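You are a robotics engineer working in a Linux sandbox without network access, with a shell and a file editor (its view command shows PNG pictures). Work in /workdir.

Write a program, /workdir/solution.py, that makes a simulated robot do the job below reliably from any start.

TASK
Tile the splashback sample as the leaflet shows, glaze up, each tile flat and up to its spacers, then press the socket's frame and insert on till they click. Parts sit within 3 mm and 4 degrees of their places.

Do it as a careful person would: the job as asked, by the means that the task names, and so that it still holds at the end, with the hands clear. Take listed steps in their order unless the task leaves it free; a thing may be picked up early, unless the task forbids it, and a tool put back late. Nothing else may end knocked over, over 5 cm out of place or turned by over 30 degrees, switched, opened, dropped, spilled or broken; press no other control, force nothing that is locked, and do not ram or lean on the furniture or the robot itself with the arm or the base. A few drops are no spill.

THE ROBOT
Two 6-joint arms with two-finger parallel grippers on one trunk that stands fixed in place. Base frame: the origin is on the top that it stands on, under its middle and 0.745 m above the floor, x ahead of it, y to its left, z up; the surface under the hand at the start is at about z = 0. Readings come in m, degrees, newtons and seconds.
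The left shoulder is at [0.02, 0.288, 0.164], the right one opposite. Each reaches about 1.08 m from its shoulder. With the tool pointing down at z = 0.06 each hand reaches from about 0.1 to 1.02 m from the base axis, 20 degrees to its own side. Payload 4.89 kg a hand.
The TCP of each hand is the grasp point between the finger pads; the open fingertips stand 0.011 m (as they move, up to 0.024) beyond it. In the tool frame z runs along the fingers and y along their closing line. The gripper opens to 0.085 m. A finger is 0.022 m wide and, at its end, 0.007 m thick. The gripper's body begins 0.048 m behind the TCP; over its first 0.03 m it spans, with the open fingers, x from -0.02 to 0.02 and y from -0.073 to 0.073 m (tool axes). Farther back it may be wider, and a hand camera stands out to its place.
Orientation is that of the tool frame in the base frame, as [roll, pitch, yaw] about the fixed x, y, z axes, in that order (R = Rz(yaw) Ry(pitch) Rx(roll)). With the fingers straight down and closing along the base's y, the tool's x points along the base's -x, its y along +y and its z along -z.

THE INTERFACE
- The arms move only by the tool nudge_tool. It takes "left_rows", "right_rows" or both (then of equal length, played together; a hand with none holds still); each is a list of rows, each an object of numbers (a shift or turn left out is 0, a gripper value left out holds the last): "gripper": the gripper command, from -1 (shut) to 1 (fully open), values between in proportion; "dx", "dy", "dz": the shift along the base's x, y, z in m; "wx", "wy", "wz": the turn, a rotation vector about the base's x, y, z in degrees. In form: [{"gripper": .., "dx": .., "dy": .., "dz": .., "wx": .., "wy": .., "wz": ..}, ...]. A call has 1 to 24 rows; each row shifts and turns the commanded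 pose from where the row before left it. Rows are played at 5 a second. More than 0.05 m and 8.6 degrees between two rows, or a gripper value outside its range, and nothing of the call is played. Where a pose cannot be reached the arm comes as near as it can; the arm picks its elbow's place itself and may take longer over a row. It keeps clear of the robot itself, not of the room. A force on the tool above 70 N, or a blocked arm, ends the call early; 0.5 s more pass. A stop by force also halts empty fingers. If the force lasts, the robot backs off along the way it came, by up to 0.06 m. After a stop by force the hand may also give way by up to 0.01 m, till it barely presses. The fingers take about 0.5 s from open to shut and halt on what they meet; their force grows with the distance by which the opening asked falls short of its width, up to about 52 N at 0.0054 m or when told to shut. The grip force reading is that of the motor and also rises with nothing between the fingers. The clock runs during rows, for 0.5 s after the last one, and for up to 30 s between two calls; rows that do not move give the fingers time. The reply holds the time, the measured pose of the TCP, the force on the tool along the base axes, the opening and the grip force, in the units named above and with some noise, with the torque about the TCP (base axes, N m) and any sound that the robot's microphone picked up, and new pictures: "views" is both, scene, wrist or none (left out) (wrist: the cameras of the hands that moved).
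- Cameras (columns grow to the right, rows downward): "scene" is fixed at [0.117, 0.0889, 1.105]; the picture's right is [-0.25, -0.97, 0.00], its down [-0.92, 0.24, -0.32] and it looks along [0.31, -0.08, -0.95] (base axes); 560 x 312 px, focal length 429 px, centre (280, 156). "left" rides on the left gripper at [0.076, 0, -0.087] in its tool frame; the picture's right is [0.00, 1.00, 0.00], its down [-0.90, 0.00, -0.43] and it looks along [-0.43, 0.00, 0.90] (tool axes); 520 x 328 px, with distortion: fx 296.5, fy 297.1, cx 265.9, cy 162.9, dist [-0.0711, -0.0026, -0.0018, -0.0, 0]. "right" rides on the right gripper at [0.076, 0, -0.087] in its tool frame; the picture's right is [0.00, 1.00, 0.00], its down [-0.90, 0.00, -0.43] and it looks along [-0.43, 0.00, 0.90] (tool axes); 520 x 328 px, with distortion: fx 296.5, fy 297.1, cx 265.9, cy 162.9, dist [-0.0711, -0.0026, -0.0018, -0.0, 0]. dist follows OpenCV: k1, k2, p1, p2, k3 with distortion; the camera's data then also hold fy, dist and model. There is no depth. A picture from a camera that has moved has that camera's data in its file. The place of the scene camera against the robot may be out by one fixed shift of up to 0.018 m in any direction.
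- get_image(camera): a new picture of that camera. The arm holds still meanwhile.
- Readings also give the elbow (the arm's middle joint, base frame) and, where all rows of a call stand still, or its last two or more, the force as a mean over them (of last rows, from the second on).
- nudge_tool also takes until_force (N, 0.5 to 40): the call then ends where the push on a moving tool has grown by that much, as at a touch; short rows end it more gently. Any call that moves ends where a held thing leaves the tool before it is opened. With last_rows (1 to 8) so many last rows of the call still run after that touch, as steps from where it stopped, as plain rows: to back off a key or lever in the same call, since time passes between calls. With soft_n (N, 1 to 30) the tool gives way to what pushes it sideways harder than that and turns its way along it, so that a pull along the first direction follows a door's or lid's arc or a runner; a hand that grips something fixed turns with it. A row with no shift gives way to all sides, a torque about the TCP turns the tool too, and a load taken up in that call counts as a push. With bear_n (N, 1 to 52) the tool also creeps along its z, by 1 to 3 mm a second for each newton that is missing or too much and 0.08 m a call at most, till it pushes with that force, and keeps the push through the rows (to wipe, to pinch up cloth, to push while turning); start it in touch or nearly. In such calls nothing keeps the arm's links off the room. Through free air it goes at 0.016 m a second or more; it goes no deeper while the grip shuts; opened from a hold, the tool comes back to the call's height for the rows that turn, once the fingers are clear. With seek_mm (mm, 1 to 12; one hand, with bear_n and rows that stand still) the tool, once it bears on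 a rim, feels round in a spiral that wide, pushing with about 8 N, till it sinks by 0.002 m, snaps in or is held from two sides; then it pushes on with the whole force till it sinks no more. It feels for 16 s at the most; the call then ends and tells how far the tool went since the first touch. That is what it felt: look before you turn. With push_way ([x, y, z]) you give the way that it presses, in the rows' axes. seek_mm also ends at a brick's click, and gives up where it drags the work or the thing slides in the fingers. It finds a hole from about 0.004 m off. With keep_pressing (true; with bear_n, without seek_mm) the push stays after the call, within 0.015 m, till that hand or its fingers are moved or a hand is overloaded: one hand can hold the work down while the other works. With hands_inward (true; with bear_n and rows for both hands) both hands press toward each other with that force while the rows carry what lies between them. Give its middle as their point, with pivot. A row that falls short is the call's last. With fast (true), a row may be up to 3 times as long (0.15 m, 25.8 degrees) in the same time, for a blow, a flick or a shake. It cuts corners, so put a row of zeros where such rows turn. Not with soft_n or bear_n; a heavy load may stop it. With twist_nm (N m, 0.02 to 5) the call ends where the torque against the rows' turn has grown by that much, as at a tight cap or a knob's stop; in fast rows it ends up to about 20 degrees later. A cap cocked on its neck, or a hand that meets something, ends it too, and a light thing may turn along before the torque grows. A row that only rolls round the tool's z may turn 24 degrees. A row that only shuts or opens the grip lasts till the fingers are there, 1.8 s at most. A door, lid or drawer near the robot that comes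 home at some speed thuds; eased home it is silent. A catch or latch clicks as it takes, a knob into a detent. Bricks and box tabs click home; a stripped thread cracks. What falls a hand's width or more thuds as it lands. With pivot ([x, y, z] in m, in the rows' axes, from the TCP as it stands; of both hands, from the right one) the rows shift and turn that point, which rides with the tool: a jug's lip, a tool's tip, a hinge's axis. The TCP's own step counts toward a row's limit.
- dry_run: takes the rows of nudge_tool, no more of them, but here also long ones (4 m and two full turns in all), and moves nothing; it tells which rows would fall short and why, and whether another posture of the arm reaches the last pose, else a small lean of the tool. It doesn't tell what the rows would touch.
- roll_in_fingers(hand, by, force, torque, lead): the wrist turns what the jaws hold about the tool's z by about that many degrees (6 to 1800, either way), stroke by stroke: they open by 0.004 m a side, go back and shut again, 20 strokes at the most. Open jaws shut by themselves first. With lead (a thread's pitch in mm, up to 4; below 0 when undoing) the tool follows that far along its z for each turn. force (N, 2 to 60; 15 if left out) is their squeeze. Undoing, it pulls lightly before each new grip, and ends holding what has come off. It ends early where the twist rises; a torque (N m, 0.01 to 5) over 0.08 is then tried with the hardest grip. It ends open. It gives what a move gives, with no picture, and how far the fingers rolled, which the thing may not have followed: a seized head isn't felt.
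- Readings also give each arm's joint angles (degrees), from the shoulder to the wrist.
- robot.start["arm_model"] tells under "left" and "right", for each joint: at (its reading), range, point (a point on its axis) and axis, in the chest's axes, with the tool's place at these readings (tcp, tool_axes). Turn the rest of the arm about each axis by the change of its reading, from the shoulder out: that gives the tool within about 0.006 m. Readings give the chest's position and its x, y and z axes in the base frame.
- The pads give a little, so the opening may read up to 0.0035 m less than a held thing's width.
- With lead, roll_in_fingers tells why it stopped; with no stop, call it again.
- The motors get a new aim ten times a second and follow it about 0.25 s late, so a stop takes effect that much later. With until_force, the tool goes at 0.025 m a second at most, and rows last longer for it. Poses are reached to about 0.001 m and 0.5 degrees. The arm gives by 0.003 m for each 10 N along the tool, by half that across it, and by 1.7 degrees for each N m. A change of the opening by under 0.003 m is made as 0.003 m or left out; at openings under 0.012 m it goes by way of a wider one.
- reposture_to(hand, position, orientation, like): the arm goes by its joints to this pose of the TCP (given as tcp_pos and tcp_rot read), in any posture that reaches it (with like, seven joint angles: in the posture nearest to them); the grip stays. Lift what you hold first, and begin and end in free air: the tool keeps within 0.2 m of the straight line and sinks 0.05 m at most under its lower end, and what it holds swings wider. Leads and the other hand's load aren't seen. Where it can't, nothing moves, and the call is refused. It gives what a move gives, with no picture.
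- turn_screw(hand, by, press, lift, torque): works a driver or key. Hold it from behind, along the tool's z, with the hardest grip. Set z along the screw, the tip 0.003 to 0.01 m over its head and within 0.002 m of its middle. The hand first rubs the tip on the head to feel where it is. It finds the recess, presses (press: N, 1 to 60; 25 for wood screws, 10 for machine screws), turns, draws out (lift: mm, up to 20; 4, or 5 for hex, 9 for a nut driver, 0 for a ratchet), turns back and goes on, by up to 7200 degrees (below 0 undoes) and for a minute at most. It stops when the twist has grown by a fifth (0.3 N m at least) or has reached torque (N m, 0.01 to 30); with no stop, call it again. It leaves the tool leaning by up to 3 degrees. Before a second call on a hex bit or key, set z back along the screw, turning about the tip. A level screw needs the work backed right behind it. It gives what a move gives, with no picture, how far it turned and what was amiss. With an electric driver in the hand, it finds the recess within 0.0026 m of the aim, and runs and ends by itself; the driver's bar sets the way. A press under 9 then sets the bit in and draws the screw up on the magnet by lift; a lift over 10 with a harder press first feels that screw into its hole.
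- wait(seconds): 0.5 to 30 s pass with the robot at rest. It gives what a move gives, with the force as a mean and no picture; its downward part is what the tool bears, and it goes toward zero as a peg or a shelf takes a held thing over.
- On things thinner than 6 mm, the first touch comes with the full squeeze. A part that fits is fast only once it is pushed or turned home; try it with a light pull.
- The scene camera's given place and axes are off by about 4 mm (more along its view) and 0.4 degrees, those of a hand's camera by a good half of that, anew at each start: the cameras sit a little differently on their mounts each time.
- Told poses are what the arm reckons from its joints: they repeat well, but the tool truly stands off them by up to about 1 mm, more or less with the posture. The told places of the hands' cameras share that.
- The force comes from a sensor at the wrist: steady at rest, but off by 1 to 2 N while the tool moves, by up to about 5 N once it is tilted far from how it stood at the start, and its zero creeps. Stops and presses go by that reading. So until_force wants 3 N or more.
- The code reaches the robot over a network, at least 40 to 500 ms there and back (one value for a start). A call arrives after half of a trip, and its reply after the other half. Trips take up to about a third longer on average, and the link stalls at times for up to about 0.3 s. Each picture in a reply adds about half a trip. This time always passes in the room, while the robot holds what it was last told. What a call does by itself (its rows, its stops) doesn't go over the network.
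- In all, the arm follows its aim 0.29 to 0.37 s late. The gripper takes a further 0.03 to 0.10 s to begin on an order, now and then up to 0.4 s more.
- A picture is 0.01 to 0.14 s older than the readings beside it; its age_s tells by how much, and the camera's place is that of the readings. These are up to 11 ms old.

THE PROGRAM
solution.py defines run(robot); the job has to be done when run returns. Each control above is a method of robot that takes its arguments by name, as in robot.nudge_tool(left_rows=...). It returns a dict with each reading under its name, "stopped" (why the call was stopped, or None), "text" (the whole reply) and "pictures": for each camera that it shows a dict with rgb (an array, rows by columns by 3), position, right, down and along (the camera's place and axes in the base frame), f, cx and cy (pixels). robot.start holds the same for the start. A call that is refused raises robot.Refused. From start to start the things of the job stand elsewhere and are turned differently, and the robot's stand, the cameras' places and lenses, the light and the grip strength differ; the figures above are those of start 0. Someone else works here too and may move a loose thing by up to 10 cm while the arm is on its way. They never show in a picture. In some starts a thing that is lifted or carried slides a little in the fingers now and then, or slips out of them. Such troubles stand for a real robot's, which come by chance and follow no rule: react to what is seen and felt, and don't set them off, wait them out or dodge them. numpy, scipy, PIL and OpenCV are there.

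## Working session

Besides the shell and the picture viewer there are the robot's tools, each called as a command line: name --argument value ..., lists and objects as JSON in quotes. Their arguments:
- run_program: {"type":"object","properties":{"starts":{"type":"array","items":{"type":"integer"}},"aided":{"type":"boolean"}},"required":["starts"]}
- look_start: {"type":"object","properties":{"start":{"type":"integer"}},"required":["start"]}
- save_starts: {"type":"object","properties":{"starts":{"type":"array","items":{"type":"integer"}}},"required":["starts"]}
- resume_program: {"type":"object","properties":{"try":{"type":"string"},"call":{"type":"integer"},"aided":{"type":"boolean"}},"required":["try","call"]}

Start 0 reads:
time: 0.0
left_tcp_pos: [0.5448, 0.1336, 0.2916]
left_tcp_rot: [180.0, 0.0, -179.9]
left_force: [0.0, 0.0, 0.0]
left_moment: [0.0, 0.0, 0.0]
left_finger_gap: 0.0853
left_grasp_force: 0.1
left_joint angles: [16.8, 7.9, 0.0, 89.6, 97.5, 90.0, 16.9]
left_elbow: [0.1139, 0.396, 0.5849]
right_tcp_pos: [0.5544, -0.3671, 0.3138]
right_tcp_rot: [-179.8, 0.1, -179.9]
right_force: [0.0, 0.0, 0.0]
right_moment: [0.0, 0.0, 0.0]
right_finger_gap: 0.0853
right_grasp_force: 0.1
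right_joint angles: [-9.5, -1.7, 0.0, 96.6, 95.0, 90.2, -9.6]
right_elbow: [0.0488, -0.4109, 0.5888]
chest position: [-0.0, 0.0, 0.164]
chest axes: [[1.0, 0.0004, 0.0], [-0.0004, 1.0, 0.0], [0.0, 0.0, 1.0]]
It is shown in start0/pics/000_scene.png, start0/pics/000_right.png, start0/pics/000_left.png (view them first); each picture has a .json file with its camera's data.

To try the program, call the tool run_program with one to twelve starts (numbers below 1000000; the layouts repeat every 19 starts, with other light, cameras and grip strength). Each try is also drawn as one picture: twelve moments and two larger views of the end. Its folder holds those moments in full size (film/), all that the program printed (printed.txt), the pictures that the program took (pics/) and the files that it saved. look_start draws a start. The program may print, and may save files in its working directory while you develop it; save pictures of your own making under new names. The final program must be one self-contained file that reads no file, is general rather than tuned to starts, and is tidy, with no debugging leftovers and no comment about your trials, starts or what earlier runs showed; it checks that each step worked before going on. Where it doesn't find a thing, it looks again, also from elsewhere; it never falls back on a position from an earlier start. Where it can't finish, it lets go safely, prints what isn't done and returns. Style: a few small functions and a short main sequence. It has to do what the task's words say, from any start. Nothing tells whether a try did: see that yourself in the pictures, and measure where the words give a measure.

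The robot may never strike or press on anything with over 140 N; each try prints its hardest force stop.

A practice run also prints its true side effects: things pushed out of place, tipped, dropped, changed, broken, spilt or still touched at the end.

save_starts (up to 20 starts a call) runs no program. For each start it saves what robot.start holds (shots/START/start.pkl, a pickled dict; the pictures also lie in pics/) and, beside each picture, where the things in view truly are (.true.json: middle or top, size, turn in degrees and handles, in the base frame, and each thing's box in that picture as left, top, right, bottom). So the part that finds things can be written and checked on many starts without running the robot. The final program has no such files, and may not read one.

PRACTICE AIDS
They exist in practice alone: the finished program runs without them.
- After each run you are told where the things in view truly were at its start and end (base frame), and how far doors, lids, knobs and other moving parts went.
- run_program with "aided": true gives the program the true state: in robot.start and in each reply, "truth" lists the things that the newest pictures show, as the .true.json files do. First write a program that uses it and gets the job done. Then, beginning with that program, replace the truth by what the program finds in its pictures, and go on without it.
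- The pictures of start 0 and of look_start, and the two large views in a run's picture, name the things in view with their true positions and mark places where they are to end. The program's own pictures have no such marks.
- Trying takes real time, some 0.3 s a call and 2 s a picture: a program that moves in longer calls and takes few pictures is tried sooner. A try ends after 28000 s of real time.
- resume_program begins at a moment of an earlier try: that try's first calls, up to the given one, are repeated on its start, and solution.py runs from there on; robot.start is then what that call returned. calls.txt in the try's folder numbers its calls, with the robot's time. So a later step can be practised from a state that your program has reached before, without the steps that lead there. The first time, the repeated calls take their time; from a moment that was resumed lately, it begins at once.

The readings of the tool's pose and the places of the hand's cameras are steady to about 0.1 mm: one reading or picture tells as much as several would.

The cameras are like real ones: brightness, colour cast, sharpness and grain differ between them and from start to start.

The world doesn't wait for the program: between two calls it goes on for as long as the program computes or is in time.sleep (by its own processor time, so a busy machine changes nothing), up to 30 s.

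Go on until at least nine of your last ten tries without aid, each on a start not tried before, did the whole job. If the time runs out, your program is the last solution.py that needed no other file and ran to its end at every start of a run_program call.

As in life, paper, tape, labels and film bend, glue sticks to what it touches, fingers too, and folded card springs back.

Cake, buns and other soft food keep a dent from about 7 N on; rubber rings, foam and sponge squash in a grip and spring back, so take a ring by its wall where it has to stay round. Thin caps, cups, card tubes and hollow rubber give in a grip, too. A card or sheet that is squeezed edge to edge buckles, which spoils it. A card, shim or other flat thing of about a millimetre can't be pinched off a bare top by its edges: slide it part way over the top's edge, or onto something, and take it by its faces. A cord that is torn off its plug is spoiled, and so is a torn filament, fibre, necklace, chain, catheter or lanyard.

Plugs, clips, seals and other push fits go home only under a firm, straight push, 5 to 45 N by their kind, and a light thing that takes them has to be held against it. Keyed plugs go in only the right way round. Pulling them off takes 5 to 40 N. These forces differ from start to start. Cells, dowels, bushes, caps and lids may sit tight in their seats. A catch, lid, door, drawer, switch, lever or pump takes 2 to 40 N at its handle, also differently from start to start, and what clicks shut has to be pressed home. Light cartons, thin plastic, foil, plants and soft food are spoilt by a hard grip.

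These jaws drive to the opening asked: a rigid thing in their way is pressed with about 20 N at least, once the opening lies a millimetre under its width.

```bash
cd /workdir; ls -laR . | head -50; cat start0/pics/*.json; nproc; free -g
```

```text
.:
total 16
drwxr-xr-x  4 agent agent 4096 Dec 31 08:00 .
drwxr-xr-x 22 root  root  4096 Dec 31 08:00 ..
drwxr-xr-x  2 agent agent 4096 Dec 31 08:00 pics
drwxr-xr-x  3 agent agent 4096 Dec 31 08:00 start0

./pics:
total 8
drwxr-xr-x 2 agent agent 4096 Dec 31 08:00 .
drwxr-xr-x 4 agent agent 4096 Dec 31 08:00 ..

./start0:
total 12
drwxr-xr-x 3 agent agent 4096 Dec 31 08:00 .
drwxr-xr-x 4 agent agent 4096 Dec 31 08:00 ..
drwxr-xr-x 2 agent agent 4096 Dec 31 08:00 pics

./start0/pics:
total 748
drwxr-xr-x 2 agent agent   4096 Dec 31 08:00 .
drwxr-xr-x 3 agent agent   4096 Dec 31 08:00 ..
-rw-r--r-- 1 agent agent    273 Jan  1  1970 000_left.json
-rw-r--r-- 1 agent agent 221111 Jan  1  1970 000_left.png
-rw-r--r-- 1 agent agent    275 Jan  1  1970 000_right.json
-rw-r--r-- 1 agent agent 210936 Jan  1  1970 000_right.png
-rw-r--r-- 1 agent agent    194 Jan  1  1970 000_scene.json
-rw-r--r-- 1 agent agent 309878 Jan  1  1970 000_scene.png
{"position": [0.4694, 0.1338, 0.379], "right": [-0.0007, 1.0, -0.0003], "down": [0.9025, 0.0007, 0.4306], "along": [0.4306, 0.0001, -0.9025], "f": 296.5, "cx": 265.9, "cy": 162.9, "fy": 297.1, "dist": [-0.0711, -0.0026, -0.0018, -0.0, 0], "model": "radial", "age_s": 0.052}{"position": [0.4782, -0.3669, 0.4001], "right": [-0.001, 1.0, -0.0033], "down": [0.9019, 0.0023, 0.4321], "along": [0.4321, -0.0025, -0.9019], "f": 296.5, "cx": 265.9, "cy": 162.9, "fy": 297.1, "dist": [-0.0711, -0.0026, -0.0018, -0.0, 0], "model": "radial", "age_s": 0.025}{"position": [0.117, 0.0889, 1.105], "right": [-0.25,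 -0.9683, 0.0], "down": [-0.9166, 0.2366, -0.3224], "along": [0.3122, -0.0806, -0.9466], "f": 428.6, "cx": 280.0, "cy": 156.0, "age_s": 0.05}2
               total        used        free      shared  buff/cache   available
Mem:               3           0           3           0           0           3
Swap:              0           0           0
```

View /workdir/start0/pics/000_scene.png

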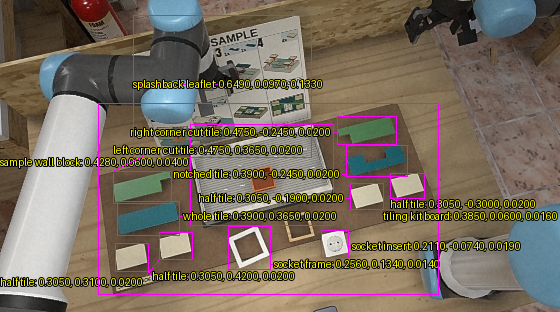

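View /workdir/start0/pics/000_right.png

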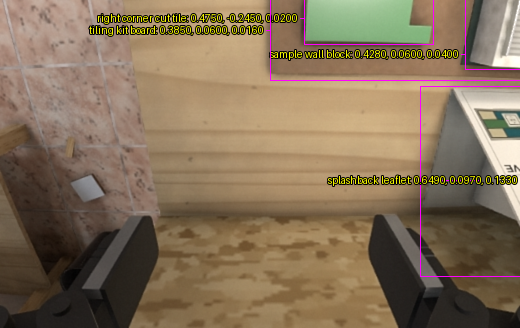

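View /workdir/start0/pics/000_left.png

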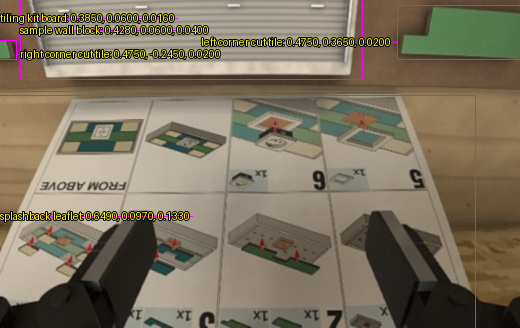

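save_starts --starts '[0,1,2,3,4,5,6,7,8,9,10,11,12,13,14,15,16,17,18,19]'

```text
shots/0: start.pkl, pics/000_scene.true.json, pics/000_right.true.json, pics/000_left.true.json
shots/1: start.pkl, pics/000_scene.true.json, pics/000_right.true.json, pics/000_left.true.json
shots/2: start.pkl, pics/000_scene.true.json, pics/000_right.true.json, pics/000_left.true.json
shots/3: start.pkl, pics/000_scene.true.json, pics/000_right.true.json, pics/000_left.true.json
shots/4: start.pkl, pics/000_scene.true.json, pics/000_right.true.json, pics/000_left.true.json
shots/5: start.pkl, pics/000_scene.true.json, pics/000_right.true.json, pics/000_left.true.json
shots/6: start.pkl, pics/000_scene.true.json, pics/000_right.true.json, pics/000_left.true.json
shots/7: start.pkl, pics/000_scene.true.json, pics/000_right.true.json, pics/000_left.true.json
shots/8: start.pkl, pics/000_scene.true.json, pics/000_right.true.json, pics/000_left.true.json
shots/9: start.pkl, pics/000_scene.true.json, pics/000_right.true.json, pics/000_left.true.json
shots/10: start.pkl, pics/000_scene.true.json, pics/000_right.true.json, pics/000_left.true.json
shots/11: start.pkl, pics/000_scene.true.json, pics/000_right.true.json, pics/000_left.true.json
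shots/12: start.pkl, pics/000_scene.true.json, pics/000_right.true.json, pics/000_left.true.json
shots/13: start.pkl, pics/000_scene.true.json, pics/000_right.true.json, pics/000_left.true.json
shots/14: start.pkl, pics/000_scene.true.json, pics/000_right.true.json, pics/000_left.true.json
shots/15: start.pkl, pics/000_scene.true.json, pics/000_right.true.json, pics/000_left.true.json
shots/16: start.pkl, pics/000_scene.true.json, pics/000_right.true.json, pics/000_left.true.json
shots/17: start.pkl, pics/000_scene.true.json, pics/000_right.true.json, pics/000_left.true.json
shots/18: start.pkl, pics/000_scene.true.json, pics/000_right.true.json, pics/000_left.true.json
shots/19: start.pkl, pics/000_scene.true.json, pics/000_right.true.json, pics/000_left.true.json
```

```bash
cd /workdir; ls -R shots/0; cat shots/0/pics/000_scene.true.json; python3 -c "
import pickle
d=pickle.load(open('shots/0/start.pkl','rb'))
for k,v in d.items():
    if k!='pictures': print(k,v)
for k,v in d['pictures'].items(): print(k,{a:(b if a!='rgb' else b.shape) for a,b in v.items()})
"; python3 -V; pip list 2>/dev/null
```

```text
shots/0:
pics
start.pkl

shots/0/pics:
000_left.json
000_left.png
000_left.true.json
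000_right.json
000_right.png
000_right.true.json
000_scene.json
000_scene.png
000_scene.true.json
{"time_s": 0.0, "things": [{"name": "sample wall block", "centre": [0.428, 0.06, 0.04], "size": [0.33, 0.184, 0.057], "yaw": -90.0, "tilt": 0, "foot_top_z": [0.011, 0.068], "box": [190, 124, 333, 225]}, {"name": "left corner cut tile", "centre": [0.475, 0.365, 0.02], "size": [0.15, 0.05, 0.008], "yaw": -90.0, "tilt": 0, "foot_top_z": [0.016, 0.024], "box": [113, 171, 171, 203]}, {"name": "right corner cut tile", "centre": [0.475, -0.245, 0.02], "size": [0.15, 0.05, 0.008], "yaw": -90.0, "tilt": 0, "foot_top_z": [0.016, 0.024], "box": [337, 116, 396, 144]}, {"name": "whole tile", "centre": [0.39, 0.365, 0.02], "size": [0.15, 0.05, 0.008], "yaw": -90.0, "tilt": 0, "foot_top_z": [0.016, 0.024], "box": [117, 201, 179, 235]}, {"name": "notched tile", "centre": [0.39, -0.245, 0.02], "size": [0.15, 0.05, 0.008], "yaw": -90.0, "tilt": 0, "foot_top_z": [0.016, 0.024], "box": [346, 145, 407, 176]}, {"name": "half tile", "centre": [0.305, 0.42, 0.02], "size": [0.074, 0.05, 0.008], "yaw": -90.0, "tilt": 0, "foot_top_z": [0.016, 0.024], "box": [115, 243, 148, 271]}, {"name": "half tile", "centre": [0.305, 0.31, 0.02], "size": [0.074, 0.05, 0.008], "yaw": -90.0, "tilt": 0, "foot_top_z": [0.016, 0.024], "box": [159, 232, 192, 259]}, {"name": "half tile", "centre": [0.305, -0.19, 0.02], "size": [0.074, 0.05, 0.008], "yaw": -90.0, "tilt": 0, "foot_top_z": [0.016, 0.024], "box": [350, 183, 383, 209]}, {"name": "half tile", "centre": [0.305, -0.3, 0.02], "size": [0.074, 0.05, 0.008], "yaw": -90.0, "tilt": 0, "foot_top_z": [0.016, 0.024], "box": [390, 173, 424, 198]}, {"name": "socket frame", "centre": [0.256, 0.134, 0.014], "size": [0.081, 0.081, 0.01], "yaw": -80.0, "tilt": 0, "foot_top_z": [0.009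, 0.019], "box": [228, 226, 270, 269]}, {"name": "socket insert", "centre": [0.211, -0.074, 0.019], "size": [0.056, 0.056, 0.029], "yaw": -92.0, "tilt": 14, "foot_top_z": [-0.002, 0.04], "box": [321, 230, 348, 257]}, {"name": "splashback leaflet", "centre": [0.649, 0.097, 0.133], "size": [0.42, 0.193, 0.265], "yaw": -89.0, "tilt": 0, "foot_top_z": [0.0, 0.265], "box": [133, 15, 311, 157]}, {"name": "tiling kit board", "centre": [0.385, 0.06, 0.016], "size": [0.84, 0.31, 0.031], "yaw": -90.0, "tilt": 0, "foot_top_z": [0.0, 0.031], "box": [98, 103, 438, 294]}]}stopped None
text time: 0.0
left_tcp_pos: [0.5448, 0.1336, 0.2916]
left_tcp_rot: [180.0, 0.0, -179.9]
left_force: [0.0, 0.0, 0.0]
left_moment: [0.0, 0.0, 0.0]
left_finger_gap: 0.0853
left_grasp_force: 0.1
left_joint angles: [16.8, 7.9, 0.0, 89.6, 97.5, 90.0, 16.9]
left_elbow: [0.1139, 0.396, 0.5849]
right_tcp_pos: [0.5544, -0.3671, 0.3138]
right_tcp_rot: [-179.8, 0.1, -179.9]
right_force: [0.0, 0.0, 0.0]
right_moment: [0.0, 0.0, 0.0]
right_finger_gap: 0.0853
right_grasp_force: 0.1
right_joint angles: [-9.5, -1.7, 0.0, 96.6, 95.0, 90.2, -9.6]
right_elbow: [0.0488, -0.4109, 0.5888]
chest position: [-0.0, 0.0, 0.164]
chest axes: [[1.0, 0.0004, 0.0], [-0.0004, 1.0, 0.0], [0.0, 0.0, 1.0]]
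time 0.0
left_tcp_pos [0.5448, 0.1336, 0.2916]
left_tcp_rot [180.0, 0.0, -179.9]
left_force [0.0, 0.0, 0.0]
left_moment [0.0, 0.0, 0.0]
left_finger_gap 0.0853
left_grasp_force 0.1
left_joint angles [16.8, 7.9, 0.0, 89.6, 97.5, 90.0, 16.9]
left_elbow [0.1139, 0.396, 0.5849]
right_tcp_pos [0.5544, -0.3671, 0.3138]
right_tcp_rot [-179.8, 0.1, -179.9]
right_force [0.0, 0.0, 0.0]
right_moment [0.0, 0.0, 0.0]
right_finger_gap 0.0853
right_grasp_force 0.1
right_joint angles [-9.5, -1.7, 0.0, 96.6, 95.0, 90.2, -9.6]
right_elbow [0.0488, -0.4109, 0.5888]
chest position [-0.0, 0.0, 0.164]
chest axes [[1.0, 0.0004, 0.0], [-0.0004, 1.0, 0.0], [0.0, 0.0, 1.0]]
arm_model {'left': {'at': [16.81, 7.91, 0.0, 89.62, 97.52, 89.99, 16.85], 'range': [[-170.0, 170.0], [-95.0, 112.0], [0.0, 0.0], [2.0, 164.0], [-66.0, 273.0], [-170.0, 170.0], [-175.0, 175.0]], 'point': [[0.06, 0.42, 0.0], [0.0201, 0.2879, 0.0], [0.0201, 0.2879, 0.0], [0.1139, 0.3964, 0.421], [0.486, 0.284, 0.3696], [0.4492, 0.1624, 0.3696], [0.5449, 0.1335, 0.2696]], 'axis': [[0.0, 0.0, -1.0], [0.2892, 0.9573, 0.0], [0.0, 0.0, 0.0], [0.2892, 0.9573, 0.0], [-0.2892, -0.9573, 0.0], [0.9573, -0.2892, -0.0001], [0.0002, 0.0001, 1.0]], 'slides': [False, False, False, False, False, False, False], 'tcp': [0.5449, 0.1335, 0.1276], 'tool_axes': [[-1.0, -0.0007, 0.0002], [-0.0007, 1.0, -0.0001], [-0.0002, -0.0001, -1.0]]}, 'right': {'at': [-9.47, -1.68, 0.0, 96.57, 95.01, 90.17, -9.56], 'range': [[-170.0, 170.0], [-95.0, 112.0], [0.0, 0.0], [2.0, 164.0], [-66.0, 273.0], [-170.0, 170.0], [-175.0, 175.0]], 'point': [[0.06, -0.42, 0.0], [0.0827, -0.2839, 0.0], [0.0827, -0.2839, 0.0], [0.0489, -0.411, 0.4249], [0.4341, -0.4753, 0.3914], [0.455, -0.3501, 0.3914], [0.5538, -0.3668, 0.2916]], 'axis': [[0.0, 0.0, 1.0], [0.1646, 0.9864, 0.0], [0.0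, 0.0, 0.0], [0.1646, 0.9864, 0.0], [-0.1646, -0.9864, 0.0], [-0.9864, 0.1646, -0.002], [0.0015, -0.0033, -1.0]], 'slides': [False, False, False, False, False, False, False], 'tcp': [0.554, -0.3673, 0.1496], 'tool_axes': [[-1.0, -0.0015, -0.0014], [-0.0015, 1.0, -0.0033], [0.0015, -0.0033, -1.0]]}}
scene {'position': array([0.117 , 0.0889, 1.105 ]), 'right': array([-0.25  , -0.9683,  0.    ]), 'down': array([-0.9166,  0.2366, -0.3224]), 'along': array([ 0.3122, -0.0806, -0.9466]), 'f': 428.6, 'cx': 280.0, 'cy': 156.0, 'age_s': 0.05, 'rgb': (312, 560, 3)}
right {'position': array([ 0.4782, -0.3669,  0.4001]), 'right': array([-0.001 ,  1.    , -0.0033]), 'down': array([0.9019, 0.0023, 0.4321]), 'along': array([ 0.4321, -0.0025, -0.9019]), 'f': 296.5, 'cx': 265.9, 'cy': 162.9, 'fy': 297.1, 'dist': array([-0.0711, -0.0026, -0.0018, -0.    ,  0.    ]), 'model': 'radial', 'age_s': 0.025, 'rgb': (328, 520, 3)}
left {'position': array([0.4694, 0.1338, 0.379 ]), 'right': array([-7.e-04,  1.e+00, -3.e-04]), 'down': array([9.025e-01, 7.000e-04, 4.306e-01]), 'along': array([ 4.306e-01,  1.000e-04, -9.025e-01]), 'f': 296.5, 'cx': 265.9, 'cy': 162.9, 'fy': 297.1, 'dist': array([-0.0711, -0.0026, -0.0018, -0.    ,  0.    ]), 'model': 'radial', 'age_s': 0.052, 'rgb': (328, 520, 3)}
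Python 3.13.15
```

```bash
cd /workdir; mkdir -p v; python3 -c "
import pickle,cv2,numpy as np
ims=[pickle.load(open(f'shots/{i}/start.pkl','rb'))['pictures']['scene']['rgb'] for i in range(20)]
print([i.shape for i in ims])
for k in range(2):
    L=[cv2.resize(i,(560,312)) for i in ims[k*9:k*9+9]]
    cv2.imwrite(f'v/m{k}.png',np.vstack([np.hstack(L[j*3:j*3+3]) for j in range(3)])[:,:,::-1])
cv2.imwrite('v/s0.png',cv2.resize(ims[0],None,fx=3,fy=3,interpolation=cv2.INTER_CUBIC)[:,:,::-1])
"
```

```text
[(312, 560, 3), (312, 560, 3), (312, 560, 3), (312, 560, 3), (312, 560, 3), (312, 560, 3), (312, 560, 3), (312, 560, 3), (312, 560, 3), (312, 560, 3), (312, 560, 3), (312, 560, 3), (312, 560, 3), (312, 560, 3), (312, 560, 3), (312, 560, 3), (312, 560, 3), (312, 560, 3), (312, 560, 3), (312, 560, 3)]
```

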